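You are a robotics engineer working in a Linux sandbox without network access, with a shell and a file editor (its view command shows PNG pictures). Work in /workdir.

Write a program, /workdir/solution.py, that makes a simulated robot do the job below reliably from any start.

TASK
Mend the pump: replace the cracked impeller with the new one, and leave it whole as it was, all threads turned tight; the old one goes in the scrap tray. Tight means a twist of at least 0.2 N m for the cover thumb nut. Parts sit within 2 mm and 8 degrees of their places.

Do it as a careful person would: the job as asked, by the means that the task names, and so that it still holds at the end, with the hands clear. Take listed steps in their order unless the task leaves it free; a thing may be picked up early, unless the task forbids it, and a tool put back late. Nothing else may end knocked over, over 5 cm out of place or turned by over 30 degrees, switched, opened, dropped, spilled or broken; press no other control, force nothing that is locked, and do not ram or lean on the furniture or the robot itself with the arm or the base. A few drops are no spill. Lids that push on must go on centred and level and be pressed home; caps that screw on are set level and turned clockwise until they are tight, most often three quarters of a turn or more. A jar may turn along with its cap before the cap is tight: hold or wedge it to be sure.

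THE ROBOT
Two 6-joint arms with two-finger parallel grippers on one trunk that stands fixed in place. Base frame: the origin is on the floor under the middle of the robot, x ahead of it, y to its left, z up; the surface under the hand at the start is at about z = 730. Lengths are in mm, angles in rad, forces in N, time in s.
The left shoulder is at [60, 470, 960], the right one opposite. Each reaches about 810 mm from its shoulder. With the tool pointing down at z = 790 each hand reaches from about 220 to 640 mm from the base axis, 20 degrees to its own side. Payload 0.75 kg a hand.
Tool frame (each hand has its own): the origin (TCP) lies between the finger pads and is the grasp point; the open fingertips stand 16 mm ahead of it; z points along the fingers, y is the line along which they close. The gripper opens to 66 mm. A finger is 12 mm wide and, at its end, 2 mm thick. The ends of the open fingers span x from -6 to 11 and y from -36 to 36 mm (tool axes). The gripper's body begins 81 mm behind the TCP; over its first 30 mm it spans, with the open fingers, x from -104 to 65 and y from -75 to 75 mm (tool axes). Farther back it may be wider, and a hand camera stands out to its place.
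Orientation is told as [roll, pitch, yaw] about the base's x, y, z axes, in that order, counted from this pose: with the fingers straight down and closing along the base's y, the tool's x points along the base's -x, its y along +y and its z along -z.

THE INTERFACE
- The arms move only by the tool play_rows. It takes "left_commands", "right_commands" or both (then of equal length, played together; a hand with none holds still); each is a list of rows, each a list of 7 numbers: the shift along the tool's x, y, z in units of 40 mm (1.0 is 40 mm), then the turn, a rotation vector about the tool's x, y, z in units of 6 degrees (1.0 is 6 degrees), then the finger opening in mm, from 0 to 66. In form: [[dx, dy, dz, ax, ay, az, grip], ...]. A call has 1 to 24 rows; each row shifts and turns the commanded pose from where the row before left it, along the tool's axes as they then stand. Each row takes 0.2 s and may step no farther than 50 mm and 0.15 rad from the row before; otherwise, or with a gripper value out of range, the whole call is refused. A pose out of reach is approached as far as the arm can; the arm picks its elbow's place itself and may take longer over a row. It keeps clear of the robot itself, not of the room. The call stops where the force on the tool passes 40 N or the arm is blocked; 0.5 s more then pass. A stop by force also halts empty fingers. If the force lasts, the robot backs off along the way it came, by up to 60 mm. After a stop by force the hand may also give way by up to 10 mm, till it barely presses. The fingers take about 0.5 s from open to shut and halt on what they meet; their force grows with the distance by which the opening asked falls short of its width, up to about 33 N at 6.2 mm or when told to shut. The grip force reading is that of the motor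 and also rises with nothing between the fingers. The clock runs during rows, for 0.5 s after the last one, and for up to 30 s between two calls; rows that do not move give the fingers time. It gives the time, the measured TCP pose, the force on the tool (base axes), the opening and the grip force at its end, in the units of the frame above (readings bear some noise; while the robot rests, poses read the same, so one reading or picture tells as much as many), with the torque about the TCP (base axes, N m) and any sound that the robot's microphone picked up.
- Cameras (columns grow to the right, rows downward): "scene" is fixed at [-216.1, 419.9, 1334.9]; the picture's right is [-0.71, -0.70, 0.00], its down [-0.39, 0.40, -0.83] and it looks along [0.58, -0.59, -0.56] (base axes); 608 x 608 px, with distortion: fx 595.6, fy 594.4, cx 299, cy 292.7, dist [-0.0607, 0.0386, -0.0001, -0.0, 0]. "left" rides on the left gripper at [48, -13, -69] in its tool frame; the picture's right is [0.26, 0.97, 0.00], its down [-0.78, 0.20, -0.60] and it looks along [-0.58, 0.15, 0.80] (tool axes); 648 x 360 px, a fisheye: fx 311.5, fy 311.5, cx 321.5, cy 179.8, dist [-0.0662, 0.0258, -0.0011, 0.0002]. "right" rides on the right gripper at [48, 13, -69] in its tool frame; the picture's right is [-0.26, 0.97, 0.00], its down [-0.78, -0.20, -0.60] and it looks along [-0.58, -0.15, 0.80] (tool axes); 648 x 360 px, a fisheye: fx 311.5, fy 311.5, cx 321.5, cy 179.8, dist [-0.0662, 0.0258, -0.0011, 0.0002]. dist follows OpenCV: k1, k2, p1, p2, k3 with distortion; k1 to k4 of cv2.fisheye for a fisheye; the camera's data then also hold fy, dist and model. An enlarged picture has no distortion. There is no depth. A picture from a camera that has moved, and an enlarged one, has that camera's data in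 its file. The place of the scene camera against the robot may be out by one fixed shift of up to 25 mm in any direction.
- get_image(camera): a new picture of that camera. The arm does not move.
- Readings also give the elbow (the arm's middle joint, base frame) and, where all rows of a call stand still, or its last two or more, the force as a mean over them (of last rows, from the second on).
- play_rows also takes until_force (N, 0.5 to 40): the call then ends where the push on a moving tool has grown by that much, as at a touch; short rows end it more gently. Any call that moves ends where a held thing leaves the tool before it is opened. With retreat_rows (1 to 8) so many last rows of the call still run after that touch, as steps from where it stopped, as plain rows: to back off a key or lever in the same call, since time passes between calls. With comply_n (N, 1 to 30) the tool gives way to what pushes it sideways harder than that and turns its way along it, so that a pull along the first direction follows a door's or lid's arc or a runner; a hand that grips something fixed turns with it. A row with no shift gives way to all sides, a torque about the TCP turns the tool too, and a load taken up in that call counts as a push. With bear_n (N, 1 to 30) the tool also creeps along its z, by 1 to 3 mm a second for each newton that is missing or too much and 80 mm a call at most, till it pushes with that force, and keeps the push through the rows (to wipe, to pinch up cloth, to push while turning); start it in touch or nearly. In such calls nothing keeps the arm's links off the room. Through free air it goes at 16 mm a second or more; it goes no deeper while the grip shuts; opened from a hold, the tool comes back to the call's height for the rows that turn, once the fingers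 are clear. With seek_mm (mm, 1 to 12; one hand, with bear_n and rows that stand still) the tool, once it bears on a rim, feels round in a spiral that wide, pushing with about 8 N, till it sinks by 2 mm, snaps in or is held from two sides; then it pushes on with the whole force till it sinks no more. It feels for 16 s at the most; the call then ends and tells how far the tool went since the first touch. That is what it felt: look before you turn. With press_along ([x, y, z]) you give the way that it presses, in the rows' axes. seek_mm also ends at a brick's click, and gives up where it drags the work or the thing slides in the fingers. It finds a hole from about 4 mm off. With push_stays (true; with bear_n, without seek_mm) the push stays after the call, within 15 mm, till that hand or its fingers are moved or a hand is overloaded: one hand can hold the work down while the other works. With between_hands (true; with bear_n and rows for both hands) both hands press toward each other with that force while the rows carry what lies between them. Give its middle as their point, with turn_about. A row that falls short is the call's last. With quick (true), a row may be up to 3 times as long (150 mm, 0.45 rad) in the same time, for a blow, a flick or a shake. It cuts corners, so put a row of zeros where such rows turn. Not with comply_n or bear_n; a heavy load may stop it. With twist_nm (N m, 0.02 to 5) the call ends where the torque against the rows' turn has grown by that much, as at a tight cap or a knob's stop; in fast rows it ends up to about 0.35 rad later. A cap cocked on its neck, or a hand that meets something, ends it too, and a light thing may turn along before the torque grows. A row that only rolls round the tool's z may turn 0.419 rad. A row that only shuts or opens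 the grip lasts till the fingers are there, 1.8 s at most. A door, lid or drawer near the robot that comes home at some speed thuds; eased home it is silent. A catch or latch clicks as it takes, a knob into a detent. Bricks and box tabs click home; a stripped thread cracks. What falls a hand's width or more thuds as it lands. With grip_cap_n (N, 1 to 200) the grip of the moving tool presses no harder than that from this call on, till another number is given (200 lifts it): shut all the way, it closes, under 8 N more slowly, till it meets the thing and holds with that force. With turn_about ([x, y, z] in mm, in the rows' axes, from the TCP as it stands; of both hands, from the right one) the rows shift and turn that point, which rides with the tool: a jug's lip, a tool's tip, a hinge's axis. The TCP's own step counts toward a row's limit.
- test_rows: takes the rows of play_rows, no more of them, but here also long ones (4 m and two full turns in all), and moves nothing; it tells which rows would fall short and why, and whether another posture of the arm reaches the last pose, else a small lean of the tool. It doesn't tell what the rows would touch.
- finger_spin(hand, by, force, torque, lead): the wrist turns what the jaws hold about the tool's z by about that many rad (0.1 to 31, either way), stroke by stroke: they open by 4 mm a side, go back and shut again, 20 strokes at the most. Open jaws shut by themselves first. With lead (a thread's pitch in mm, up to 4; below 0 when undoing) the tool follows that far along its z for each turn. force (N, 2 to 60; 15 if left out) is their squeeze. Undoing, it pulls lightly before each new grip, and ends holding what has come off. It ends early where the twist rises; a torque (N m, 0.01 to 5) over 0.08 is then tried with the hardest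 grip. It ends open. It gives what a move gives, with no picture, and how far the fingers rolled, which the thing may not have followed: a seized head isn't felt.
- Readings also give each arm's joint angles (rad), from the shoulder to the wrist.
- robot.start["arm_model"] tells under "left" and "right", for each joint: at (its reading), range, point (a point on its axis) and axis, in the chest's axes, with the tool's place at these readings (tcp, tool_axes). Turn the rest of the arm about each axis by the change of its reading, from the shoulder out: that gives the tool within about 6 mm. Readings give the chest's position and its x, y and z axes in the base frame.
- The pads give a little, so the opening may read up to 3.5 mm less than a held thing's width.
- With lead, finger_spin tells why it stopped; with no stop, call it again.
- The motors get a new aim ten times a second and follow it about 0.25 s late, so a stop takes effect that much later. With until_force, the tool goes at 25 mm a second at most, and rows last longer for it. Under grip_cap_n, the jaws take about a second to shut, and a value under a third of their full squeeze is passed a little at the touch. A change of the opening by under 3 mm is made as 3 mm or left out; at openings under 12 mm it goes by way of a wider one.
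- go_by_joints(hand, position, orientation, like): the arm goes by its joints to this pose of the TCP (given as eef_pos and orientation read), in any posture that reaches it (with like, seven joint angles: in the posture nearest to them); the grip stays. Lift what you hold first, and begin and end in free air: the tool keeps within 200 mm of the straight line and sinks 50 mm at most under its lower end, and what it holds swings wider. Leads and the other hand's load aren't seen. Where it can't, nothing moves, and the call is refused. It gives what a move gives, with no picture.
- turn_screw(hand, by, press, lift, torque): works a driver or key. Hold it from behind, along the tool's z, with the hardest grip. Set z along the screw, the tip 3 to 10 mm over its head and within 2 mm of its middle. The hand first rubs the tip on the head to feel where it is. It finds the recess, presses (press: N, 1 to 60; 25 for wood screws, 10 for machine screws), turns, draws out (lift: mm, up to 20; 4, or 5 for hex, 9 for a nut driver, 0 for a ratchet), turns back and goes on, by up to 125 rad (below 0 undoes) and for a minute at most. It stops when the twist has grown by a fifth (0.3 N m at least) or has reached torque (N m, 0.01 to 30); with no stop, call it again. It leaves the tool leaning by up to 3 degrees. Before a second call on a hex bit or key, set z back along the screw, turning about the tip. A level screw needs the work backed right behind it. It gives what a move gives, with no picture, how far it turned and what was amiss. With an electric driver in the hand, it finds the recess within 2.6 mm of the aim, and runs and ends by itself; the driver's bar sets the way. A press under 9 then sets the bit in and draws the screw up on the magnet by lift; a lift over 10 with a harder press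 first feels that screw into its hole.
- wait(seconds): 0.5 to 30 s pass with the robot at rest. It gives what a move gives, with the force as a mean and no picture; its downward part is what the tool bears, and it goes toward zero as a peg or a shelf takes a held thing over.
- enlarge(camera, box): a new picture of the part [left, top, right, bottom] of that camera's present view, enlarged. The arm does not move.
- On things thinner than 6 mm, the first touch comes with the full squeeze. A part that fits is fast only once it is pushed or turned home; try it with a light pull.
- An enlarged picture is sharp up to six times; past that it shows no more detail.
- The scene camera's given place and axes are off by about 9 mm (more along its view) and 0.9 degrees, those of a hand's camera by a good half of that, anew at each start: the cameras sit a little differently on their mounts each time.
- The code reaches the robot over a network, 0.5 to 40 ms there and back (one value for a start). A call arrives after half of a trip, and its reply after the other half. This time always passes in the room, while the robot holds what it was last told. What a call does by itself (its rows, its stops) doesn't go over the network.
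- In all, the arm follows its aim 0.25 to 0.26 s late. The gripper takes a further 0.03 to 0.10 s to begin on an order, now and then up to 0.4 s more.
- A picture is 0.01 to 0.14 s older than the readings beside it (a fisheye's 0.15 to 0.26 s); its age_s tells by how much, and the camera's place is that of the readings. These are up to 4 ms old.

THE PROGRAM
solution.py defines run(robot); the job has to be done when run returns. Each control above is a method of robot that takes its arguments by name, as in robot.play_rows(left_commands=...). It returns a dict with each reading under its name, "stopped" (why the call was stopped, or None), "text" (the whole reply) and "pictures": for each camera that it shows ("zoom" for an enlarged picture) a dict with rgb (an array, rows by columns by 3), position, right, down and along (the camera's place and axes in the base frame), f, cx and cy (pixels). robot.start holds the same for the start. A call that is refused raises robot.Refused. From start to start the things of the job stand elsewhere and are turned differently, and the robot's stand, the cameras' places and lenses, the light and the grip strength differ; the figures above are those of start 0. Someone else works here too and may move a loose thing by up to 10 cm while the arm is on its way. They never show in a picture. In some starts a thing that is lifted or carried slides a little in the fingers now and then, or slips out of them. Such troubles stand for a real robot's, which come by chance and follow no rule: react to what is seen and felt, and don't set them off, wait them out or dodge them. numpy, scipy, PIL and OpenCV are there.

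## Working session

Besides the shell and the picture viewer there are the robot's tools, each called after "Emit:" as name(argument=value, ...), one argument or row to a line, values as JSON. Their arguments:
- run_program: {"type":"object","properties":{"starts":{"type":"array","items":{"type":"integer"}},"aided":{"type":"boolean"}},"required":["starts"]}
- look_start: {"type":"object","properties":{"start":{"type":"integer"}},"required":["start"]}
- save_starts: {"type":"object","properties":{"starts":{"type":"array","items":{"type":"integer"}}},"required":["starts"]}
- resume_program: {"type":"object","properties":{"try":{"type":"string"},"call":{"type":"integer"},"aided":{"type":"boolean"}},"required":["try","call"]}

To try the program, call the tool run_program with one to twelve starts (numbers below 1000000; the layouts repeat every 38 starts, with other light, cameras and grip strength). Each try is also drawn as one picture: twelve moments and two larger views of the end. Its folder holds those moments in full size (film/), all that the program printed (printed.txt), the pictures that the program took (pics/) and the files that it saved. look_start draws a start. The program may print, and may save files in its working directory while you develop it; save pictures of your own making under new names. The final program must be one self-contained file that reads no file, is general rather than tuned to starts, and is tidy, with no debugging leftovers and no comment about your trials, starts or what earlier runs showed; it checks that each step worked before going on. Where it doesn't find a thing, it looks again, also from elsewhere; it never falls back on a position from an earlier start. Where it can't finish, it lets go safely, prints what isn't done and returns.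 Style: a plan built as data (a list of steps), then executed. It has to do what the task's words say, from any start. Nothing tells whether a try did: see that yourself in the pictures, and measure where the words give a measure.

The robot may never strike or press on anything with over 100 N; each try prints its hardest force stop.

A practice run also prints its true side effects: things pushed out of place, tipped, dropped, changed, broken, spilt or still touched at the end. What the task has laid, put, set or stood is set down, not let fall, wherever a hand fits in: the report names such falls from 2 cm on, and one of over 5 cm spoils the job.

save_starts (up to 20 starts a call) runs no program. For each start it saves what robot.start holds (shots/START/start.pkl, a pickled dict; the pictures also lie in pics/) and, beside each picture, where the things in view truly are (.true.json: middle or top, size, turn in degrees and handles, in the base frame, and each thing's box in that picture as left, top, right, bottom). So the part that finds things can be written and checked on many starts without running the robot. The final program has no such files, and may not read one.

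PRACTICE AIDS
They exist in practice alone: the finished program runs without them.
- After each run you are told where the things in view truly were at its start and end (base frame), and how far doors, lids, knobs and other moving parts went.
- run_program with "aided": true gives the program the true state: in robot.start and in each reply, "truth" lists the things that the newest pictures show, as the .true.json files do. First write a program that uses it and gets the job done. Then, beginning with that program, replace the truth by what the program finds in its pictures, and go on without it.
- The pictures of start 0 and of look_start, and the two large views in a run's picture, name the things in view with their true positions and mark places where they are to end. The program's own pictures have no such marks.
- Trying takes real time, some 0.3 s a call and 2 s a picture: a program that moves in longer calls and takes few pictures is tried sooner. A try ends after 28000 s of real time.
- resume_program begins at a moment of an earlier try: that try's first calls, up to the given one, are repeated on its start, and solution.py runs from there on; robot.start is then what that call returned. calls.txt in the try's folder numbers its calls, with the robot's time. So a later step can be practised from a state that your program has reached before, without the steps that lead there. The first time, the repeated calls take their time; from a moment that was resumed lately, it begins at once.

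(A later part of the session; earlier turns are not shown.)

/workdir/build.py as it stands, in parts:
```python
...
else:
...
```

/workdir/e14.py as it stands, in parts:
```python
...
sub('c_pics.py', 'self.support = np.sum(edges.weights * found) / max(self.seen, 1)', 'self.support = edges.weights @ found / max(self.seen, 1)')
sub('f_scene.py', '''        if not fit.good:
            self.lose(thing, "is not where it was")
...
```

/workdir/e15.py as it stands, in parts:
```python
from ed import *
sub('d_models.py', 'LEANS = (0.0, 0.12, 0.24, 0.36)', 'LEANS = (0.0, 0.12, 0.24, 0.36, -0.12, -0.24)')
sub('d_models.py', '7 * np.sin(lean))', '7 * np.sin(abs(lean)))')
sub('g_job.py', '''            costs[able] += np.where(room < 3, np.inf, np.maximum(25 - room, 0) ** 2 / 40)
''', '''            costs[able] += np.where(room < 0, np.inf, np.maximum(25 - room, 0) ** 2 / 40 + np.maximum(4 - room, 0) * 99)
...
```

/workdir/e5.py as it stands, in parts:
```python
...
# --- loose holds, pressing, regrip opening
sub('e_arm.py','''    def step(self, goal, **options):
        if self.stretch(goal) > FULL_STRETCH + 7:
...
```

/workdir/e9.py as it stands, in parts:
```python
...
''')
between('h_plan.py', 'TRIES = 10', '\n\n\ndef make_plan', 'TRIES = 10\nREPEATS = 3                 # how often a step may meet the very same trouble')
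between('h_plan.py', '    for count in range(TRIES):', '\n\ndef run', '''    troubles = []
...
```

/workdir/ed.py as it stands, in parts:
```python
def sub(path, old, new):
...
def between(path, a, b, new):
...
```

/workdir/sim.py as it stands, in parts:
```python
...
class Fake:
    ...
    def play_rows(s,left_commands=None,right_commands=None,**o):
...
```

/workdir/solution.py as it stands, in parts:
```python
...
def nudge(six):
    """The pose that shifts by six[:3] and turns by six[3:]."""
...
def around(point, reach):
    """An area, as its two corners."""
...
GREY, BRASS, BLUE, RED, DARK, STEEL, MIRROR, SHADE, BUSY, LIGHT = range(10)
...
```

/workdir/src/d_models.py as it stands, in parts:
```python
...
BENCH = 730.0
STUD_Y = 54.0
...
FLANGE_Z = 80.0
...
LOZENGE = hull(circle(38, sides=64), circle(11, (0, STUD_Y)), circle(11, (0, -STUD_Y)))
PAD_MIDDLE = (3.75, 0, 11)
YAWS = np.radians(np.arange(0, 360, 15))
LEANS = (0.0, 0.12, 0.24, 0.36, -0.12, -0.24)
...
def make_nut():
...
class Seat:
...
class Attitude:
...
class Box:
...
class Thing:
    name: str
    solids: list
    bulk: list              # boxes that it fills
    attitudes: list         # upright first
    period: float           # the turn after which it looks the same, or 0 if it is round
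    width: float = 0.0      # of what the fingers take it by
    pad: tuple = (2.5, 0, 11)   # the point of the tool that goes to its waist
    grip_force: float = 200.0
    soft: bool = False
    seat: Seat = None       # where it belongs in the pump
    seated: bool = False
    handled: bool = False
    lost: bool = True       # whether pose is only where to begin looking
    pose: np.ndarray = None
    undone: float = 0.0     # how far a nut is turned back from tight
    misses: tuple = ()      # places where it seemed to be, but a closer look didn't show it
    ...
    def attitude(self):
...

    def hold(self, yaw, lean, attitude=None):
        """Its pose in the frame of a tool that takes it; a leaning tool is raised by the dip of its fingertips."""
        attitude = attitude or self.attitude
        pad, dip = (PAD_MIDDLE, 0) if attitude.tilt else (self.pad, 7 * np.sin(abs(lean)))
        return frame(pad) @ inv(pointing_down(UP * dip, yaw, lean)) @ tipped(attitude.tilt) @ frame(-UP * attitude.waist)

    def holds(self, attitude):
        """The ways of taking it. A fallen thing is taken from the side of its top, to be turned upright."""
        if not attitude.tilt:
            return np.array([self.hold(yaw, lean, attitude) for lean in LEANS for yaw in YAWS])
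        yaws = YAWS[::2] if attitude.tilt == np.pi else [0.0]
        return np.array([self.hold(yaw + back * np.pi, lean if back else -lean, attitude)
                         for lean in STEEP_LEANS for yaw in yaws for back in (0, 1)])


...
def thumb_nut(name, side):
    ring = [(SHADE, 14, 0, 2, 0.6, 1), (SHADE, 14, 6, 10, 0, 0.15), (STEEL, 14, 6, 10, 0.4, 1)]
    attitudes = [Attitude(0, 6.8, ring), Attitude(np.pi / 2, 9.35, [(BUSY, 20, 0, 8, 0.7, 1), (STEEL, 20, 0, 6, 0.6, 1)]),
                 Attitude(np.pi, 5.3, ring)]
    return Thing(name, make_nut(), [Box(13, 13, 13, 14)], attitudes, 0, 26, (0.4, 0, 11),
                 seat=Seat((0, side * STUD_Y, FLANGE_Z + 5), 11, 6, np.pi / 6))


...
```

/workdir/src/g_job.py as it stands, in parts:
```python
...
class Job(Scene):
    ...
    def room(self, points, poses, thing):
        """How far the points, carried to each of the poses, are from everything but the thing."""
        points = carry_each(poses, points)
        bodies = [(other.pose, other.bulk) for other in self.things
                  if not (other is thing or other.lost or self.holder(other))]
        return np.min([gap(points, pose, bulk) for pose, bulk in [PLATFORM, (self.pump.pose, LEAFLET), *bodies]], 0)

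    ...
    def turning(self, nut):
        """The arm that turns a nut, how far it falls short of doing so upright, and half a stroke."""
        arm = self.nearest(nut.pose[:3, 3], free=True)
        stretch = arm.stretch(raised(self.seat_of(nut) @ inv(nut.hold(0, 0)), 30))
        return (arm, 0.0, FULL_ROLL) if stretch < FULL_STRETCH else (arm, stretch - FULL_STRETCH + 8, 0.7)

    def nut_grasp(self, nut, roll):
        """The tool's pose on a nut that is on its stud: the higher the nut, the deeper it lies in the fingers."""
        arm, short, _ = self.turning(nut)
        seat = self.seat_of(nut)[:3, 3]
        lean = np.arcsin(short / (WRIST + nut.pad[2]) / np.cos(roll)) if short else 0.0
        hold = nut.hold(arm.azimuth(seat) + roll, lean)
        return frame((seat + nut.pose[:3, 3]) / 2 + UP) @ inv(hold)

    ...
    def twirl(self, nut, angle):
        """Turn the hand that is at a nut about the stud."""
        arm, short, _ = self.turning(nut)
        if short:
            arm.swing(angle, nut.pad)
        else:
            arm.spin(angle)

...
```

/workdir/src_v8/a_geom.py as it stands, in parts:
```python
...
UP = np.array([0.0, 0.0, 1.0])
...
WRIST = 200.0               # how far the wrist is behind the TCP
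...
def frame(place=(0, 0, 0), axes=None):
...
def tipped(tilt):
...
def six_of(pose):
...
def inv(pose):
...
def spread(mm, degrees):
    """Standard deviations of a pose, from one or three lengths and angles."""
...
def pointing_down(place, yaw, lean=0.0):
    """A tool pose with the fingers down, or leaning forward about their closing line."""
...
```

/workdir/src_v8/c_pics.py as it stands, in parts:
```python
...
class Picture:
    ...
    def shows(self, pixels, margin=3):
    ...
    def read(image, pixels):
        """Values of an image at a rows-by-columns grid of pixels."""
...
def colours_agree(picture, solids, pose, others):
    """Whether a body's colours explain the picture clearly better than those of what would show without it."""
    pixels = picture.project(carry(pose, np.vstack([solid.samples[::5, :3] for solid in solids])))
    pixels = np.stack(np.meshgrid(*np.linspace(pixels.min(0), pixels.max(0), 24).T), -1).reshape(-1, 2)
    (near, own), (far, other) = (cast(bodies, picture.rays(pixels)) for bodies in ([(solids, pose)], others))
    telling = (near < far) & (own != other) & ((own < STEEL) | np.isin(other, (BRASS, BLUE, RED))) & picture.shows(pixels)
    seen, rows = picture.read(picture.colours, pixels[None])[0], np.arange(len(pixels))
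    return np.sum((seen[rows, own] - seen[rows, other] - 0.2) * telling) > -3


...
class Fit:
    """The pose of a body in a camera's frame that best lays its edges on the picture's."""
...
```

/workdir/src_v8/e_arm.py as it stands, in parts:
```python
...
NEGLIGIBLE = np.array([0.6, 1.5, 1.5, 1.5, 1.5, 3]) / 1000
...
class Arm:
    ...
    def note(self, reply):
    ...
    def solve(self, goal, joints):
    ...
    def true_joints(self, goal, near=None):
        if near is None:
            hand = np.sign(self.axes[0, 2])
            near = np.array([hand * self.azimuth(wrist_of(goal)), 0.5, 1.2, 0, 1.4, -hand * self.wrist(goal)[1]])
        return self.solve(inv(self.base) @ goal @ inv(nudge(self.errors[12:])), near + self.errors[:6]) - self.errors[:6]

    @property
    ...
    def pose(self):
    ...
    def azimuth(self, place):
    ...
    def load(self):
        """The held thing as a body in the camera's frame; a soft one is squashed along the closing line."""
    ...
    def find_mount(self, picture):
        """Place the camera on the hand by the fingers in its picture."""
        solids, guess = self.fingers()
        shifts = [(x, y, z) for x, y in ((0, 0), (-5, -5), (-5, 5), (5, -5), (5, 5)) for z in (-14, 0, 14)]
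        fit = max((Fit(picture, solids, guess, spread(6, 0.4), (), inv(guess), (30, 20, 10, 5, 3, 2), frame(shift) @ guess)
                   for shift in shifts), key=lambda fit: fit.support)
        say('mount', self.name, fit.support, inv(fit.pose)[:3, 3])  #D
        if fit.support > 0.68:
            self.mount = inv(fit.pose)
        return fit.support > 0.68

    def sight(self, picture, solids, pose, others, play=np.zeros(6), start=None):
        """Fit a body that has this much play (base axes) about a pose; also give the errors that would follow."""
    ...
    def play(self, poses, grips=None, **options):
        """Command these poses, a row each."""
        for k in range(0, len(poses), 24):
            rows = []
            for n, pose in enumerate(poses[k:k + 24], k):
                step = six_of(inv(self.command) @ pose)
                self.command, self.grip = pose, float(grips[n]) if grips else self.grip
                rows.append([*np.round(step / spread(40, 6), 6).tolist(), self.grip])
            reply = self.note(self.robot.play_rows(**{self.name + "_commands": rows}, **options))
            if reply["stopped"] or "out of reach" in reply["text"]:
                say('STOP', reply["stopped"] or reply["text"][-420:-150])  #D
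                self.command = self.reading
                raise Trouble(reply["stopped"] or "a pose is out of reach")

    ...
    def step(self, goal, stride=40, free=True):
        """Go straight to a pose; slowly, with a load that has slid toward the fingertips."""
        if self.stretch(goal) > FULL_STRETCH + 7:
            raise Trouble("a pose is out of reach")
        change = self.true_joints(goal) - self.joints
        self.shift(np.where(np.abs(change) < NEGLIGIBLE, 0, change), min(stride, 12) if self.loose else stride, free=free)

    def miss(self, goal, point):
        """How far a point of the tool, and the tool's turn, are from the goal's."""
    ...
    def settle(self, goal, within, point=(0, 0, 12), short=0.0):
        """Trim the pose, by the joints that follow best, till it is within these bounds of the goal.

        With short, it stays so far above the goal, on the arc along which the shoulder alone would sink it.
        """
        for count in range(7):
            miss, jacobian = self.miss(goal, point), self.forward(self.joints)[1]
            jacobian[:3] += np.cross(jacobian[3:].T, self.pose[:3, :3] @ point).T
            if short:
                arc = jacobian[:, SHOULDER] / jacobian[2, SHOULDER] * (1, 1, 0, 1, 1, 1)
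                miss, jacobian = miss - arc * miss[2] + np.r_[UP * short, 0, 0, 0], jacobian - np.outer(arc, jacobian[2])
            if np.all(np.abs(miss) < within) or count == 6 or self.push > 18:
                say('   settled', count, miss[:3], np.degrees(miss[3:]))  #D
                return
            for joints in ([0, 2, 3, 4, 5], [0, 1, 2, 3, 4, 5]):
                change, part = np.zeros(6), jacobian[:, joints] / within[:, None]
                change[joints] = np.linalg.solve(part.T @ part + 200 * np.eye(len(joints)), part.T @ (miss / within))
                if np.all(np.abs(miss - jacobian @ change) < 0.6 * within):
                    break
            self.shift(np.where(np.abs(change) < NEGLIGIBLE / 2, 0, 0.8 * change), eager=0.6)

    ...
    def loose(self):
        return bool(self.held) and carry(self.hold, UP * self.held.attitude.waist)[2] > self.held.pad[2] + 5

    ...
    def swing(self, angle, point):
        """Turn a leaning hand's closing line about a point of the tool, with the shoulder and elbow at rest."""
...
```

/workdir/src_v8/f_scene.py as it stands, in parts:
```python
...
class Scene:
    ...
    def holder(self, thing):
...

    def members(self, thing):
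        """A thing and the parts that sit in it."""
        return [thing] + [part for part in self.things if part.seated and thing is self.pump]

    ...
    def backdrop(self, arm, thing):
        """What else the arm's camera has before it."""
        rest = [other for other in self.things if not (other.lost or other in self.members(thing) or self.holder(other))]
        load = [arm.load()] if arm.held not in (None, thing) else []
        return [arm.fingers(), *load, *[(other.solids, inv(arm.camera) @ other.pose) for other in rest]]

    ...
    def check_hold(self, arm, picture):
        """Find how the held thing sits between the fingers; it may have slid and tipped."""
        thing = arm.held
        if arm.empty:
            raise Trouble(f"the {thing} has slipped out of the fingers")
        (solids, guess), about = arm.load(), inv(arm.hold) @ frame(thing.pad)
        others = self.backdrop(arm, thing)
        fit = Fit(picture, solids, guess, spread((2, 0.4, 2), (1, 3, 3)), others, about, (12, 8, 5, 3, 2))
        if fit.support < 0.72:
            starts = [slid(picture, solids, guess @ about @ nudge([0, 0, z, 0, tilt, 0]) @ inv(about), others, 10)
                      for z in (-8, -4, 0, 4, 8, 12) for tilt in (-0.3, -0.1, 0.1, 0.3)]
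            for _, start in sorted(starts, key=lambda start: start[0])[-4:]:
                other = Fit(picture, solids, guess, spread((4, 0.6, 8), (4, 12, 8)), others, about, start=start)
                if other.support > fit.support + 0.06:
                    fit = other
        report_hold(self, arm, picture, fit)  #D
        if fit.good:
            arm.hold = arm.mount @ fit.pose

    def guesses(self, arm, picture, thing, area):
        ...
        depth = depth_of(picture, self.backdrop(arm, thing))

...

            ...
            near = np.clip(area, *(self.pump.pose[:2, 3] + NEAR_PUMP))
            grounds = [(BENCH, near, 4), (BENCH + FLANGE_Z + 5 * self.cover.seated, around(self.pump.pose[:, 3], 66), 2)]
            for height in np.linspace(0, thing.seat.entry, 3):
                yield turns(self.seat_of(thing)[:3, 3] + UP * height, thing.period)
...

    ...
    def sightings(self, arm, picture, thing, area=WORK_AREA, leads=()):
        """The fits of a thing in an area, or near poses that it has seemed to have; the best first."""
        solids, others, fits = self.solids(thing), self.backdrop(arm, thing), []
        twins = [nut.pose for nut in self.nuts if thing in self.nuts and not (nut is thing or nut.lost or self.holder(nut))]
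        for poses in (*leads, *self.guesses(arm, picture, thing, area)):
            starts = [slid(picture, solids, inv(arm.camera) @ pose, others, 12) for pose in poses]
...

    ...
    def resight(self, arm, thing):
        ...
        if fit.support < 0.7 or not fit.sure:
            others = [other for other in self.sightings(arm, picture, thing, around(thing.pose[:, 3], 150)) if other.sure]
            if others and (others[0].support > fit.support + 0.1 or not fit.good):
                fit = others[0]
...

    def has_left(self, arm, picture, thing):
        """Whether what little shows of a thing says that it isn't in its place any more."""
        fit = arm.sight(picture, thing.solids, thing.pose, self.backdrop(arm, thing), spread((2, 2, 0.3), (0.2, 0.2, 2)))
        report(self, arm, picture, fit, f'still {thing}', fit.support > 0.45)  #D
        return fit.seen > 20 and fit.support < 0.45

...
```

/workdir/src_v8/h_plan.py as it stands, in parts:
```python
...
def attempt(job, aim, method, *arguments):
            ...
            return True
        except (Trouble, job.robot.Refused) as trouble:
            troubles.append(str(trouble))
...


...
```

View /workdir/runs/038_start30/film.png

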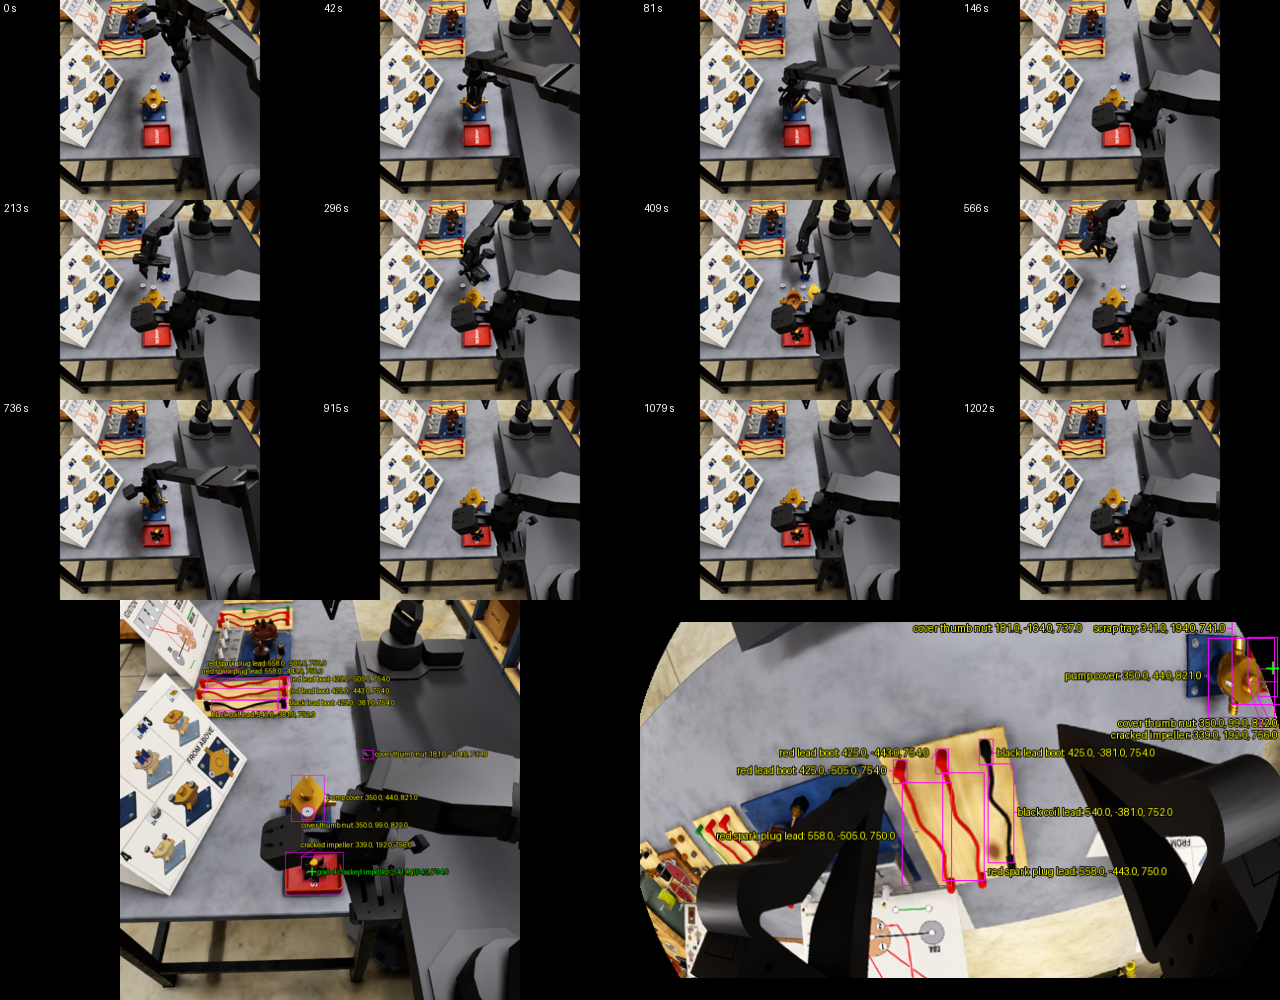

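```bash
cd /workdir; cat dv.py; python - <<'E'
import pickle
f=open('runs/038_start30/log.pkl','rb')
while True:
    try: e=pickle.load(f)
    except EOFError: break
    if 343<=e['n']<=350:
        r=e['r']; print(e['n'],e['name'],r.get('right_eef_pos'),r.get('right_orientation'),r.get('right_ft_force'),r.get('right_opening'),r.get('right_joint angles'))
E
```

```text
import glob,json,pickle,sys,copy,time
from mont import mont
def say(*a): pass
for f in sorted(glob.glob('src/[a-y]_*.py')): exec(compile(open(f).read(),f,'exec'))
np.set_printoptions(precision=2,suppress=True,linewidth=200)
def loadraw(f):
    d=json.load(open(f[:-4]+'.json')); d['rgb']=cv2.imread(f)[...,::-1].copy(); return d
def loadpic(f):
    d=loadraw(f); p=Picture(d); p.raw=d['rgb']; return p
def loadlog(d):
    f=open(d+'/log.pkl','rb'); L=[]
    while True:
        try: e=pickle.load(f)
        except Exception: break
        L+= e if isinstance(e,list) else [e]
    return L
class FakeRobot:
    def __init__(s,d,L=None):
        s.start=dict((L or loadlog(d))[0]['r']); s.start['pictures']={h:loadraw(f'{d}/pics/000_{h}.png') for h in('left','right','scene')}
shifted=placed
def draw(p,fits,sc=2,box=None):
    im=cv2.resize(p.raw[...,::-1],None,fx=sc,fy=sc,interpolation=cv2.INTER_CUBIC)
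    for f in fits:
        if not hasattr(f,'misses'): continue
        px=p.project(carry(f.pose,f.edges.points))
        for q,m,c in zip(px,f.misses,f.clear):
            cv2.circle(im,tuple(np.round(((q+.5)*sc-.5)*16).astype(int)),16,(0,255,0) if c>.25 and abs(m)<1.2 else (255,0,255),-1,cv2.LINE_AA,4)
    if box: im=im[box[1]*sc:box[3]*sc,box[0]*sc:box[2]*sc]
    return im
def classim(p):
    pal=np.array([[160,160,160],[0,200,255],[255,80,0],[0,0,255],[0,0,0],[0,0,0],[0,0,0],[0,0,0]],np.float32)
    return (p.colours@pal).clip(0,255).astype(np.uint8)
def plot(series,size=(520,400),title=''):
    im=np.full((size[1],size[0],3),255,np.uint8); A=np.vstack([np.c_[x,y] for x,y in series]); lo,hi=A.min(0),A.max(0); hi=np.maximum(hi,lo+1e-9)
    f=lambda p:(int(45+(p[0]-lo[0])/(hi[0]-lo[0])*(size[0]-60)),int(size[1]-25-(p[1]-lo[1])/(hi[1]-lo[1])*(size[1]-45)))
    for k in(0,1):
        st=10**np.floor(np.log10((hi[k]-lo[k])/2)); st*=1 if (hi[k]-lo[k])/st<10 else 2
        for v in np.arange(np.ceil(lo[k]/st),hi[k]/st)*st:
            a,b=(lo.copy(),hi.copy()); a[k]=b[k]=v; cv2.line(im,f(a),f(b),(120,)*3 if abs(v)<1e-9 else (225,)*3)
            cv2.putText(im,'%g'%round(v,5),(f(a)[0]-10,size[1]-8) if k==0 else (2,f(a)[1]+4),0,.38,(0,0,0))
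    C=[(255,0,0),(0,140,0),(0,0,255),(200,0,200),(0,160,200),(0,0,0),(160,160,0),(100,100,255)]
    for i,(x,y) in enumerate(series):
        for p in zip(x,y): cv2.circle(im,f(p),2,C[i%8],-1)
    cv2.putText(im,title,(50,13),0,.45,(0,0,0)); return im
def logpic(e):
    v=list(e['pics'].values())[0]; d=dict(v,rgb=cv2.imdecode(v['rgb'],1)); p=Picture(d); p.raw=d['rgb']; return p
def wire(p,polys,pose,im=None,sc=1,col=(0,255,0)):
    if im is None: im=cv2.resize(p.raw[...,::-1],None,fx=sc,fy=sc,interpolation=cv2.INTER_CUBIC)
    for P in polys:
        px=(p.project(carry(pose,P))+.5)*sc-.5
        cv2.polylines(im,[np.round(px*16).astype(np.int32)],True,col,1,cv2.LINE_AA,4)
    return im
def ring(o,z): return np.c_[o,np.full(len(o),z)]
def fake(L):
    R=FakeRobot.__new__(FakeRobot); R.start=dict(L[0]['r']); R.start['pictures']={k:dict(v,rgb=cv2.imdecode(v['rgb'],1)) for k,v in L[0]['pics'].items()}; return R
def tpose(t): return upright(np.array(t['centre'])-[0,0,t['size'][2]/2],np.radians(t['yaw']+90))
def joblog(d):
    L=loadlog(d); job=Job(fake(L)); return {e['n']:e for e in L},job
def at(job,L,n):
    "the job's state when picture n was taken"
    e=L[n]; st=e['state']
    for t,d in zip(job.things,st['things']): vars(t).update(d)
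    for a,d in zip(job.arms,st['arms']):
        vars(a).update(d); a.held=next((t for t in job.things if t.name==d['held']),None)
    return job.arms[e['kw']['camera']=='right'],logpic(e)
for _n in('report','report_hold','truth_of','brief','dev_done'): globals()[_n]=lambda *a:''
343 wait [394.8, -94.8, 766.3] [-0.049, -0.356, 1.148] [-2.4, -2.9, 2.2] 42.0 [0.815, 0.627, 0.0, 1.742, 0.166, 0.426, -0.466]
344 get_image None None None None None
345 play_rows [397.8, -91.6, 749.4] [-0.051, -0.372, 1.152] [-5.3, -4.4, 3.7] 42.0 [0.813, 0.674, 0.0, 1.73, 0.195, 0.377, -0.499]
346 play_rows [402.8, -95.3, 748.5] [-0.047, -0.375, 1.134] [-1.5, -0.1, 3.4] 42.0 [0.801, 0.677, 0.0, 1.73, 0.208, 0.372, -0.506]
347 play_rows [402.2, -97.7, 747.3] [-0.051, -0.365, 1.14] [0.3, 0.7, 1.4] 42.0 [0.799, 0.677, 0.0, 1.731, 0.194, 0.38, -0.499]
348 play_rows [402.7, -99.1, 747.1] [-0.044, -0.36, 1.129] [-4.5, -4.5, 2.1] 42.0 [0.796, 0.677, 0.0, 1.73, 0.197, 0.389, -0.496]
349 play_rows [402.1, -97.9, 747.6] [-0.037, -0.363, 1.127] [-2.1, -1.5, 1.0] 13.6 [0.796, 0.677, 0.0, 1.728, 0.213, 0.389, -0.508]
350 wait [402.3, -97.7, 747.8] [-0.038, -0.365, 1.127] [-0.5, -0.5, 0.9] 13.6 [0.796, 0.677, 0.0, 1.728, 0.213, 0.387, -0.508]
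```

View /workdir/runs/038_start30/fit0344.jpg

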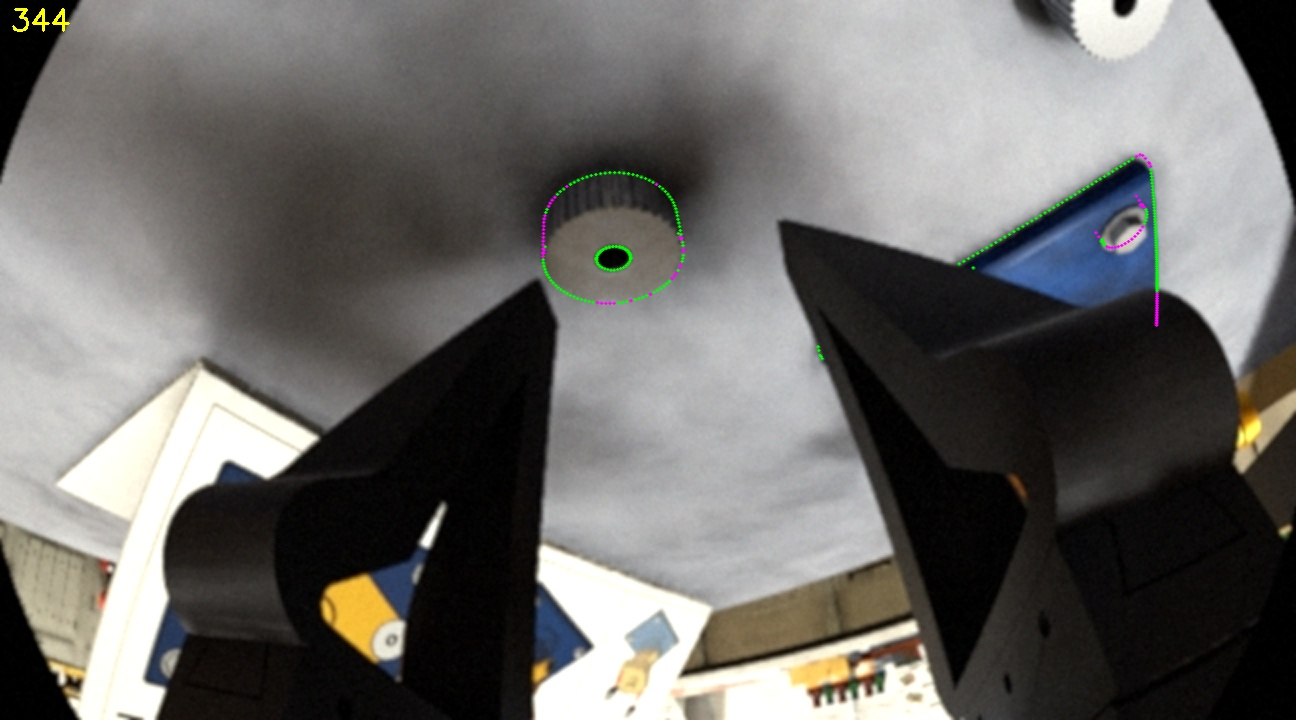

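```bash
cd /workdir; cp -r src src_v9; cat > e16.py <<'E'
from ed import *
sub('d_models.py','PAD_MIDDLE = (3.75, 0, 11)\n','PAD_MIDDLE = (3.0, 0, 11)       # where the fingers hold a thing, in the tool frame\nON_AXIS = (0.4, 0, 11)          # where they hold one that is to be spun\n')
sub('d_models.py','    pad: tuple = (2.5, 0, 11)   # the point of the tool that goes to its waist\n','')
between('d_models.py','    def hold(self, yaw, lean, attitude=None):','    def holds(self, attitude):','''    def hold(self, yaw, lean, attitude, pad=PAD_MIDDLE):
        """Its pose in the frame of a tool that takes it; a leaning tool is raised by the dip of its fingertips."""
        tool = pointing_down(UP * (0 if attitude.tilt else 7 * np.sin(abs(lean))), yaw, lean)
        return frame(pad) @ inv(tool) @ tipped(attitude.tilt) @ frame(-UP * attitude.waist)

''')
sub('d_models.py','attitudes, 0, 26, (0.4, 0, 11),\n','attitudes, 0, 26,\n')
sub('e_arm.py','> self.held.pad[2] + 5','> PAD_MIDDLE[2] + 5')
sub('f_scene.py','frame(thing.pad)','frame(PAD_MIDDLE)')
sub('g_job.py','inv(nut.hold(0, 0))','inv(nut.hold(0, 0, nut.attitudes[0], ON_AXIS))')
sub('g_job.py','(WRIST + nut.pad[2])','(WRIST + ON_AXIS[2])')
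sub('g_job.py','nut.hold(arm.azimuth(seat) + roll, lean)','nut.hold(arm.azimuth(seat) + roll, lean, nut.attitudes[0], ON_AXIS)')
sub('g_job.py','arm.swing(angle, nut.pad)','arm.swing(angle, ON_AXIS)')
between('e_arm.py','''        for k in range(0, len(poses), 24):''','''            if reply["stopped"] or''','''        grips = grips or [self.grip] * len(poses)
        for k in range(0, len(poses), 24):
            path = [self.command, *poses[k:k + 24]]
            rows = [[*np.round(six_of(inv(a) @ b) / spread(40, 6), 6).tolist(), float(grip)]
                    for a, b, grip in zip(path, path[1:], grips[k:])]
            reply = self.note(self.robot.play_rows(**{self.name + "_commands": rows}, **options))
            self.command, self.grip = path[-1], rows[-1][6]
''')
sub('h_plan.py','except (Trouble, job.robot.Refused) as trouble:','except (Trouble, job.robot.Refused, np.linalg.LinAlgError) as trouble:')
E
cat ed.py; python e16.py; grep -n "\.pad\b\|\.hold(" src/*.py sim.py x*.py; python build.py final; awk 'length>120{print FILENAME":"FNR": "length}' src/*.py | head -40; sed -n '/def play/,/def line/p' src/e_arm.py
```

```text
def sub(path, old, new):
    path='/workdir/src/'+path; s=open(path).read(); assert s.count(old)==1, (s.count(old),old)
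    open(path,'w').write(s.replace(old,new))
def between(path, a, b, new):
    path='/workdir/src/'+path; s=open(path).read(); assert s.count(a)==1,(s.count(a),a); i=s.index(a); j=s.index(b,i) if b else len(s)
    open(path,'w').write(s[:i]+new+s[j:])
src/d_models.py:153:            return np.array([self.hold(yaw, lean, attitude) for lean in LEANS for yaw in YAWS])
src/d_models.py:155:        return np.array([self.hold(yaw + back * np.pi, lean if back else -lean, attitude)
src/g_job.py:89:        stretch = arm.stretch(raised(self.seat_of(nut) @ inv(nut.hold(0, 0, nut.attitudes[0], ON_AXIS)), 30))
src/g_job.py:97:        hold = nut.hold(arm.azimuth(seat) + roll, lean, nut.attitudes[0], ON_AXIS)
sim.py:20:        near=min([t for t in s.job.things if t.width and not(t in(s.job.old,s.job.new) and t.seated and s.job.cover.seated)],key=lambda t:np.linalg.norm(carry(t.pose,UP*t.attitude.waist)-carry(P,t.pad)))
1664 lines
src/c_pics.py:149: 122
src/d_models.py:171: 122
src/e_arm.py:76: 121
src/e_arm.py:152: 123
src/e_arm.py:226: 122
src/e_arm.py:242: 121
src/f_scene.py:73: 121
src/f_scene.py:162: 121
src/f_scene.py:194: 124
src/f_scene.py:226: 122
src/f_scene.py:235: 121
src/g_job.py:54: 158
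src/g_job.py:274: 127
    def play(self, poses, grips=None, **options):
        """Command these poses, a row each."""
        grips = grips or [self.grip] * len(poses)
        for k in range(0, len(poses), 24):
            path = [self.command, *poses[k:k + 24]]
            rows = [[*np.round(six_of(inv(a) @ b) / spread(40, 6), 6).tolist(), float(grip)]
                    for a, b, grip in zip(path, path[1:], grips[k:])]
            reply = self.note(self.robot.play_rows(**{self.name + "_commands": rows}, **options))
            self.command, self.grip = path[-1], rows[-1][6]
            if reply["stopped"] or "out of reach" in reply["text"]:
                say('STOP', reply["stopped"] or reply["text"][-420:-150])  #D
                self.command = self.reading
                raise Trouble(reply["stopped"] or "a pose is out of reach")

    def line(self, start, end, stride=40):
```

```bash
cd /workdir; cat > e17.py <<'E'
from ed import *
sub('c_pics.py','''    telling = (near < far) & (own != other) & ((own < STEEL) | np.isin(other, (BRASS, BLUE, RED))) & picture.shows(pixels)
''','''    telling = (near < far) & (own != other) & picture.shows(pixels)
    telling &= (own < STEEL) | np.isin(other, (BRASS, BLUE, RED))
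''')
sub('d_models.py','''    attitudes = [Attitude(0, 6.8, ring), Attitude(np.pi / 2, 9.35, [(BUSY, 20, 0, 8, 0.7, 1), (STEEL, 20, 0, 6, 0.6, 1)]),
                 Attitude(np.pi, 5.3, ring)]
    return Thing(name, make_nut(), [Box(13, 13, 13, 14)], attitudes, 0, 26,
                 seat=Seat((0, side * STUD_Y, FLANGE_Z + 5), 11, 6, np.pi / 6))
''','''    knurl = [(BUSY, 20, 0, 8, 0.7, 1), (STEEL, 20, 0, 6, 0.6, 1)]
    attitudes = [Attitude(0, 6.8, ring), Attitude(np.pi / 2, 9.35, knurl), Attitude(np.pi, 5.3, ring)]
    return Thing(name, make_nut(), [Box(13, 13, 13, 14)], attitudes, 0, 26,
                 seat=Seat((0, side * STUD_Y, FLANGE_Z + 5), 11, 6, np.pi / 6))
''')
sub('e_arm.py','''        return self.solve(inv(self.base) @ goal @ inv(nudge(self.errors[12:])), near + self.errors[:6]) - self.errors[:6]
''','''        offsets = self.errors[:6]
        return self.solve(inv(self.base) @ goal @ inv(nudge(self.errors[12:])), near + offsets) - offsets
''')
sub('e_arm.py','''        fit = max((Fit(picture, solids, guess, spread(6, 0.4), (), inv(guess), (30, 20, 10, 5, 3, 2), frame(shift) @ guess)
                   for shift in shifts), key=lambda fit: fit.support)
''','''        fits = [Fit(picture, solids, guess, spread(6, 0.4), (), inv(guess), (30, 20, 10, 5, 3, 2), frame(shift) @ guess)
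                for shift in shifts]
        fit = max(fits, key=lambda fit: fit.support)
''')
sub('e_arm.py','''        self.shift(np.where(np.abs(change) < NEGLIGIBLE, 0, change), min(stride, 12) if self.loose else stride, free=free)
''','''        change[np.abs(change) < NEGLIGIBLE] = 0
        self.shift(change, min(stride, 12) if self.loose else stride, free=free)
''')
sub('e_arm.py','''                miss, jacobian = miss - arc * miss[2] + np.r_[UP * short, 0, 0, 0], jacobian - np.outer(arc, jacobian[2])
''','''                miss = miss - arc * miss[2] + np.r_[UP * short, 0, 0, 0]
                jacobian = jacobian - np.outer(arc, jacobian[2])
''')
sub('f_scene.py','''        rest = [other for other in self.things if not (other.lost or other in self.members(thing) or self.holder(other))]
''','''        rest = [other for other in self.standing() if other not in self.members(thing)]
''')
sub('f_scene.py','''    def members(self, thing):''','''    def standing(self):
        """The things that are known to stand somewhere."""
        return [thing for thing in self.things if not (thing.lost or self.holder(thing))]

    def members(self, thing):''')
sub('g_job.py','''        bodies = [(other.pose, other.bulk) for other in self.things
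                  if not (other is thing or other.lost or self.holder(other))]
''','''        bodies = [(other.pose, other.bulk) for other in self.standing() if other is not thing]
''')
sub('f_scene.py','''            grounds = [(BENCH, near, 4), (BENCH + FLANGE_Z + 5 * self.cover.seated, around(self.pump.pose[:, 3], 66), 2)]
''','''            top = BENCH + FLANGE_Z + 5 * self.cover.seated
            grounds = [(BENCH, near, 4), (top, around(self.pump.pose[:, 3], 66), 2)]
''')
sub('f_scene.py','''        twins = [nut.pose for nut in self.nuts if thing in self.nuts and not (nut is thing or nut.lost or self.holder(nut))]
''','''        twins = [other.pose for other in self.standing() if {other, thing} == set(self.nuts)]
''')
sub('f_scene.py','''            others = [other for other in self.sightings(arm, picture, thing, around(thing.pose[:, 3], 150)) if other.sure]
''','''            nearby = around(thing.pose[:, 3], 150)
            others = [other for other in self.sightings(arm, picture, thing, nearby) if other.sure]
''')
sub('f_scene.py','''        fit = arm.sight(picture, thing.solids, thing.pose, self.backdrop(arm, thing), spread((2, 2, 0.3), (0.2, 0.2, 2)))
''','''        play = spread((2, 2, 0.3), (0.2, 0.2, 2))
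        fit = arm.sight(picture, thing.solids, thing.pose, self.backdrop(arm, thing), play)
''')
E
python e17.py; sed -i 's/carry(P,t.pad)/carry(P,PAD_MIDDLE)/' sim.py; python build.py final; awk 'length>120{print FNR": "length}' solution.py; python - <<'E'
import ast,re,collections
s=open('/workdir/solution.py').read(); t=ast.parse(s)
names=collections.Counter(re.findall(r'\b\w+\b',s))
for n in ast.walk(t):
    if isinstance(n,(ast.FunctionDef,ast.ClassDef)) and names[n.name]<2: print('unused',n.name)
    if isinstance(n,ast.Name) and isinstance(n.ctx,ast.Store) and names[n.id]<2: print('unused var',n.id)
    if isinstance(n,ast.Attribute) and isinstance(n.ctx,ast.Store) and names[n.attr]<2: print('unused attr',n.attr)
E
time python sim.py q 0 6 8 17 29 2>&1 | tail -20
```

```text
1675 lines
unused run
unused __str__
    while plan and attempt(job,*plan[0]): LOG.append(f'DONE {plan.pop(0)[0]} {R.t:.0f}')
                   ~~~~~~~^^^^^^^^^^^^^^
  File "src/h_plan.py", line 26, in attempt
    method(*arguments)
    ~~~~~~^^^^^^^^^^^^
  File "src/g_job.py", line 327, in take_off
    self.find(nut)
    ~~~~~~~~~^^^^^
  File "src/f_scene.py", line 261, in find
    for fit in self.sightings(arm, picture, thing)[:3]:
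               ~~~~~~~~~~~~~~^^^^^^^^^^^^^^^^^^^^^
  File "src/f_scene.py", line 200, in sightings
    for poses in (*leads, *self.guesses(arm, picture, thing, area)):
                 ^^^^^^^^^^^^^^^^^^^^^^^^^^^^^^^^^^^^^^^^^^^^^^^^^^
  File "src/f_scene.py", line 157, in guesses
    depth = depth_of(picture, self.backdrop(arm, thing))
  File "src/c_pics.py", line 157, in depth_of
    pixels = np.stack(np.meshgrid(*[np.arange(0, size, 4) for size in picture.size]), -1)
                                                                      ^^^^^^^^^^^^
AttributeError: 'P' object has no attribute 'size'
real	0m1.667s
user	0m1.324s
sys	0m0.169s
```

```bash
cd /workdir; cat sim.py; python sim.py v 0 2>&1 | head -40
```

```text
# kinematic dry run of the plan on the saved layouts
from t14 import *
LOG=[]
def say(*a):
    if a[0] in('choose','TROUBLE'): LOG.append(' '.join(f'{x:.1f}' if isinstance(x,float) else str(x) for x in a))
import dv; dv.say=say
for n in('report','report_hold','truth_of','brief','dev_done'): setattr(dv,n,lambda *a:'')
dv.pose_text=lambda P:str(P[:3,3].round())+' t%.2f'%tilt_of(P)
class Fake:
    Refused=KeyError
    def __init__(s,st): s.start=st; s.r={k:v for k,v in st.items() if k!='pictures'}; s.t=0; s.c={}; s.smax=0; s.gmin=(99,'')
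    def wait(s,seconds): s.t+=seconds; return s.r
    def play_rows(s,left_commands=None,right_commands=None,**o):
        a=s.job.arms[left_commands is None]; rows=left_commands or right_commands; n=a.name; s.t+=.5+.2*len(rows)
        for r in rows: assert np.linalg.norm(r[:3])*40<=50 and (np.linalg.norm(r[3:6])*6<=8.59 or np.linalg.norm(r[:5])<1e-5 and abs(r[5])*6<24),r
        j=a.joints; C=s.c.get(n,a.reading)
        for r in rows: C=C@nudge(np.array(r[:6])*spread(40,6)); j=a.solve(C,j)
        s.c[n]=C; j=np.clip(a.joints,j-LAGS[1],j-LAGS[0]); P=a.forward(j)[0]; s.smax=max(s.smax,a.stretch(P)); assert abs(j[5])<3 and abs(j[3])<3,j
        s.r=dict(s.r,stopped=None,text=''); s.r[n+'_eef_pos']=P[:3,3]; s.r[n+'_orientation']=Rotation.from_matrix(P[:3,:3]@FINGERS_DOWN).as_euler('xyz'); s.r[n+'_joint angles']=np.insert(j,2,0)
        near=min([t for t in s.job.things if t.width and not(t in(s.job.old,s.job.new) and t.seated and s.job.cover.seated)],key=lambda t:np.linalg.norm(carry(t.pose,UP*t.attitude.waist)-carry(P,PAD_MIDDLE)))
        s.r[n+'_finger_force']=30; t=a.held or near; s.r[n+'_opening']=max(a.grip,t.width-1); s.r[n+'_moment']=[0,0,.35 if t.undone<.4 and 'nut' in t.name and s.job.new.seated else 0]
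        if P[2,3]<800:
            pts=carry(P,hand_points(s.r[n+'_opening'])); s.gmin=min(s.gmin,*[(round(float(gap(pts,o.pose,o.bulk)),1),t.name,o.name) for o in s.job.things if o is not t and not s.job.holder(o)],(round(float(gap(pts,*PLATFORM)),1),t.name,'platform'))
        return s.r
def look(self,arm):
    arm.robot.t+=.5
    if arm.held: arm.held.pose=arm.pose@arm.hold
    p=type('P',(),dict(has_pump=True,has_load=True))(); return p
Scene.look=look; Scene.resight=lambda s,a,t:look(s,a); Job.check_seated=lambda *a:0.0; Scene.has_left=lambda *a:False
for s in map(int,sys.argv[2:]) if len(sys.argv)>2 else range(38):
    tr=truth(s); R=Fake(pickle.load(open(f'shots/{s}/start.pkl','rb'))); job=R.job=Job(R); LOG.clear(); t0=time.time()
    job.put_at(job.pump,upright((*tr['pump cover']['centre'][:2],730))); job.put_at(job.new,tpose(tr['new impeller'])); job.put_at(job.tray,tpose(tr['scrap tray']))
    plan=make_plan(job)[1:]
    for a in job.arms: job.calibrate(a)
    while plan and attempt(job,*plan[0]): LOG.append(f'DONE {plan.pop(0)[0]} {R.t:.0f}')
    print(s,job.pump.pose[:2,3],'left',len(plan),f't={R.t:.0f} smax={R.smax:.0f} gap={R.gmin} cpu={time.time()-t0:.0f}',[job.turning(n)[1] for n in job.nuts],'choices',sum(l.startswith('choose') for l in LOG),'inf',[l.split(' inf')[0][7:] for l in LOG if ' inf' in l],flush=True)
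    if sys.argv[1]=='v': print('\n'.join(LOG))
Trying to unscrew the left thumb nut and lay it aside: the left thumb nut isn't between the fingers.
Traceback (most recent call last):
  File "/workdir/sim.py", line 35, in <module>
    while plan and attempt(job,*plan[0]): LOG.append(f'DONE {plan.pop(0)[0]} {R.t:.0f}')
                   ~~~~~~~^^^^^^^^^^^^^^
  File "src/h_plan.py", line 26, in attempt
    method(*arguments)
    ~~~~~~^^^^^^^^^^^^
  File "src/g_job.py", line 327, in take_off
    self.find(nut)
    ~~~~~~~~~^^^^^
  File "src/f_scene.py", line 261, in find
    for fit in self.sightings(arm, picture, thing)[:3]:
               ~~~~~~~~~~~~~~^^^^^^^^^^^^^^^^^^^^^
  File "src/f_scene.py", line 200, in sightings
    for poses in (*leads, *self.guesses(arm, picture, thing, area)):
                 ^^^^^^^^^^^^^^^^^^^^^^^^^^^^^^^^^^^^^^^^^^^^^^^^^^
  File "src/f_scene.py", line 157, in guesses
    depth = depth_of(picture, self.backdrop(arm, thing))
  File "src/c_pics.py", line 157, in depth_of
    pixels = np.stack(np.meshgrid(*[np.arange(0, size, 4) for size in picture.size]), -1)
                                                                      ^^^^^^^^^^^^
AttributeError: 'P' object has no attribute 'size'
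```

```bash
cd /workdir; sed -i 's/max(a.grip,t.width-1)/max(rows[-1][6],t.width-1)/' sim.py; (python sim.py q $(seq 0 18) > o1.txt 2>&1 & python sim.py q $(seq 19 37) > o2.txt 2>&1; wait); cat o1.txt o2.txt | cut -c1-190; python build.py dev
```

```text
0 [350.  45.] left 0 t=548 smax=590 gap=(10.1, 'left thumb nut', 'right thumb nut') cpu=4 [0.0, 0.0] choices 15 inf []
1 [450.  -5.] left 0 t=536 smax=590 gap=(21.4, 'left thumb nut', 'cover') cpu=4 [0.0, 0.0] choices 15 inf []
2 [400.  -5.] left 0 t=541 smax=590 gap=(21.2, 'new impeller', 'platform') cpu=5 [0.0, 0.0] choices 15 inf []
3 [450.  -5.] left 0 t=537 smax=590 gap=(22.1, 'cracked impeller', 'scrap tray') cpu=4 [0.0, 0.0] choices 15 inf []
4 [450.  -5.] left 0 t=535 smax=590 gap=(21.5, 'left thumb nut', 'cover') cpu=4 [0.0, 0.0] choices 15 inf []
5 [450.  -5.] left 0 t=536 smax=590 gap=(21.6, 'right thumb nut', 'cover') cpu=4 [0.0, 0.0] choices 15 inf []
6 [450.  95.] left 0 t=558 smax=590 gap=(21.9, 'left thumb nut', 'cover') cpu=5 [0.0, 0.0] choices 18 inf ['new impeller']
7 [ 450. -105.] left 0 t=544 smax=590 gap=(22.1, 'left thumb nut', 'pump') cpu=5 [0.0, 0.0] choices 18 inf ['cracked impeller']
8 [500.  95.] left 0 t=875 smax=590 gap=(22.1, 'cracked impeller', 'scrap tray') cpu=13 [0.0, np.float64(37.33197415181576)] choices 18 inf ['new impeller']
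9 [450.  -5.] left 0 t=536 smax=590 gap=(21.6, 'right thumb nut', 'cover') cpu=5 [0.0, 0.0] choices 15 inf []
10 [350.  45.] left 0 t=547 smax=590 gap=(18.4, 'cover', 'platform') cpu=4 [0.0, 0.0] choices 15 inf []
11 [400.  45.] left 0 t=542 smax=590 gap=(21.7, 'cracked impeller', 'scrap tray') cpu=5 [0.0, 0.0] choices 15 inf []
12 [350. 145.] left 0 t=534 smax=590 gap=(10.2, 'cover', 'platform') cpu=4 [0.0, 0.0] choices 15 inf []
13 [350.  45.] left 0 t=540 smax=590 gap=(7.9, 'left thumb nut', 'cover') cpu=4 [0.0, 0.0] choices 15 inf []
14 [400.  95.] left 0 t=520 smax=590 gap=(22.1, 'left thumb nut', 'pump') cpu=4 [0.0, 0.0] choices 15 inf []
15 [400.  45.] left 0 t=535 smax=590 gap=(21.6, 'right thumb nut', 'cover') cpu=4 [0.0, 0.0] choices 15 inf []
16 [450.  95.] left 0 t=559 smax=590 gap=(11.5, 'new impeller', 'pump') cpu=5 [0.0, 0.0] choices 18 inf ['new impeller']
17 [450. -55.] left 0 t=866 smax=590 gap=(21.5, 'left thumb nut', 'right thumb nut') cpu=11 [np.float64(32.914679095592305), 0.0] choices 18 inf ['cracked impeller']
18 [450.  -5.] left 0 t=536 smax=590 gap=(21.7, 'cracked impeller', 'scrap tray') cpu=4 [0.0, 0.0] choices 15 inf []
19 [350.  45.] left 0 t=545 smax=590 gap=(16.4, 'left thumb nut', 'scrap tray') cpu=5 [0.0, 0.0] choices 15 inf []
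20 [500.  95.] left 0 t=843 smax=590 gap=(19.2, 'cover', 'new impeller') cpu=12 [0.0, np.float64(37.36311247939591)] choices 15 inf []
21 [400.  95.] left 0 t=527 smax=590 gap=(18.1, 'cover', 'pump') cpu=4 [0.0, 0.0] choices 15 inf []
22 [450.  95.] left 0 t=556 smax=590 gap=(21.1, 'cover', 'pump') cpu=5 [0.0, 0.0] choices 18 inf ['cracked impeller']
23 [350.  95.] left 0 t=539 smax=590 gap=(13.1, 'right thumb nut', 'platform') cpu=4 [0.0, 0.0] choices 15 inf []
24 [400. -55.] left 0 t=522 smax=590 gap=(21.4, 'new impeller', 'platform') cpu=4 [0.0, 0.0] choices 15 inf []
25 [350.  45.] left 0 t=540 smax=590 gap=(10.1, 'left thumb nut', 'right thumb nut') cpu=4 [0.0, 0.0] choices 15 inf []
26 [400.  45.] left 0 t=533 smax=590 gap=(21.5, 'right thumb nut', 'cover') cpu=4 [0.0, 0.0] choices 15 inf []
27 [450.  95.] left 0 t=520 smax=590 gap=(22.0, 'left thumb nut', 'cover') cpu=4 [0.0, 0.0] choices 15 inf []
28 [400.  95.] left 0 t=553 smax=590 gap=(20.4, 'left thumb nut', 'cover') cpu=5 [0.0, 0.0] choices 18 inf ['new impeller']
29 [450. 145.] left 0 t=554 smax=590 gap=(22.0, 'left thumb nut', 'cover') cpu=4 [0.0, 0.0] choices 18 inf ['new impeller']
30 [350.  45.] left 0 t=548 smax=590 gap=(7.6, 'left thumb nut', 'cover') cpu=4 [0.0, 0.0] choices 15 inf []
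31 [400. 145.] left 0 t=520 smax=590 gap=(19.2, 'cover', 'cracked impeller') cpu=4 [0.0, 0.0] choices 15 inf []
32 [400.  -5.] left 0 t=537 smax=590 gap=(21.6, 'right thumb nut', 'cover') cpu=5 [0.0, 0.0] choices 15 inf []
33 [350.  45.] left 0 t=543 smax=590 gap=(10.1, 'left thumb nut', 'right thumb nut') cpu=4 [0.0, 0.0] choices 15 inf []
34 [450.  -5.] left 0 t=538 smax=590 gap=(21.5, 'right thumb nut', 'cover') cpu=4 [0.0, 0.0] choices 15 inf []
35 [350.  95.] left 0 t=538 smax=590 gap=(10.2, 'cover', 'platform') cpu=4 [0.0, 0.0] choices 15 inf []
36 [350.  45.] left 0 t=538 smax=590 gap=(15.9, 'new impeller', 'platform') cpu=4 [0.0, 0.0] choices 15 inf []
37 [400.  -5.] left 0 t=540 smax=590 gap=(17.9, 'left thumb nut', 'new impeller') cpu=5 [0.0, 0.0] choices 15 inf []
1784 lines
```

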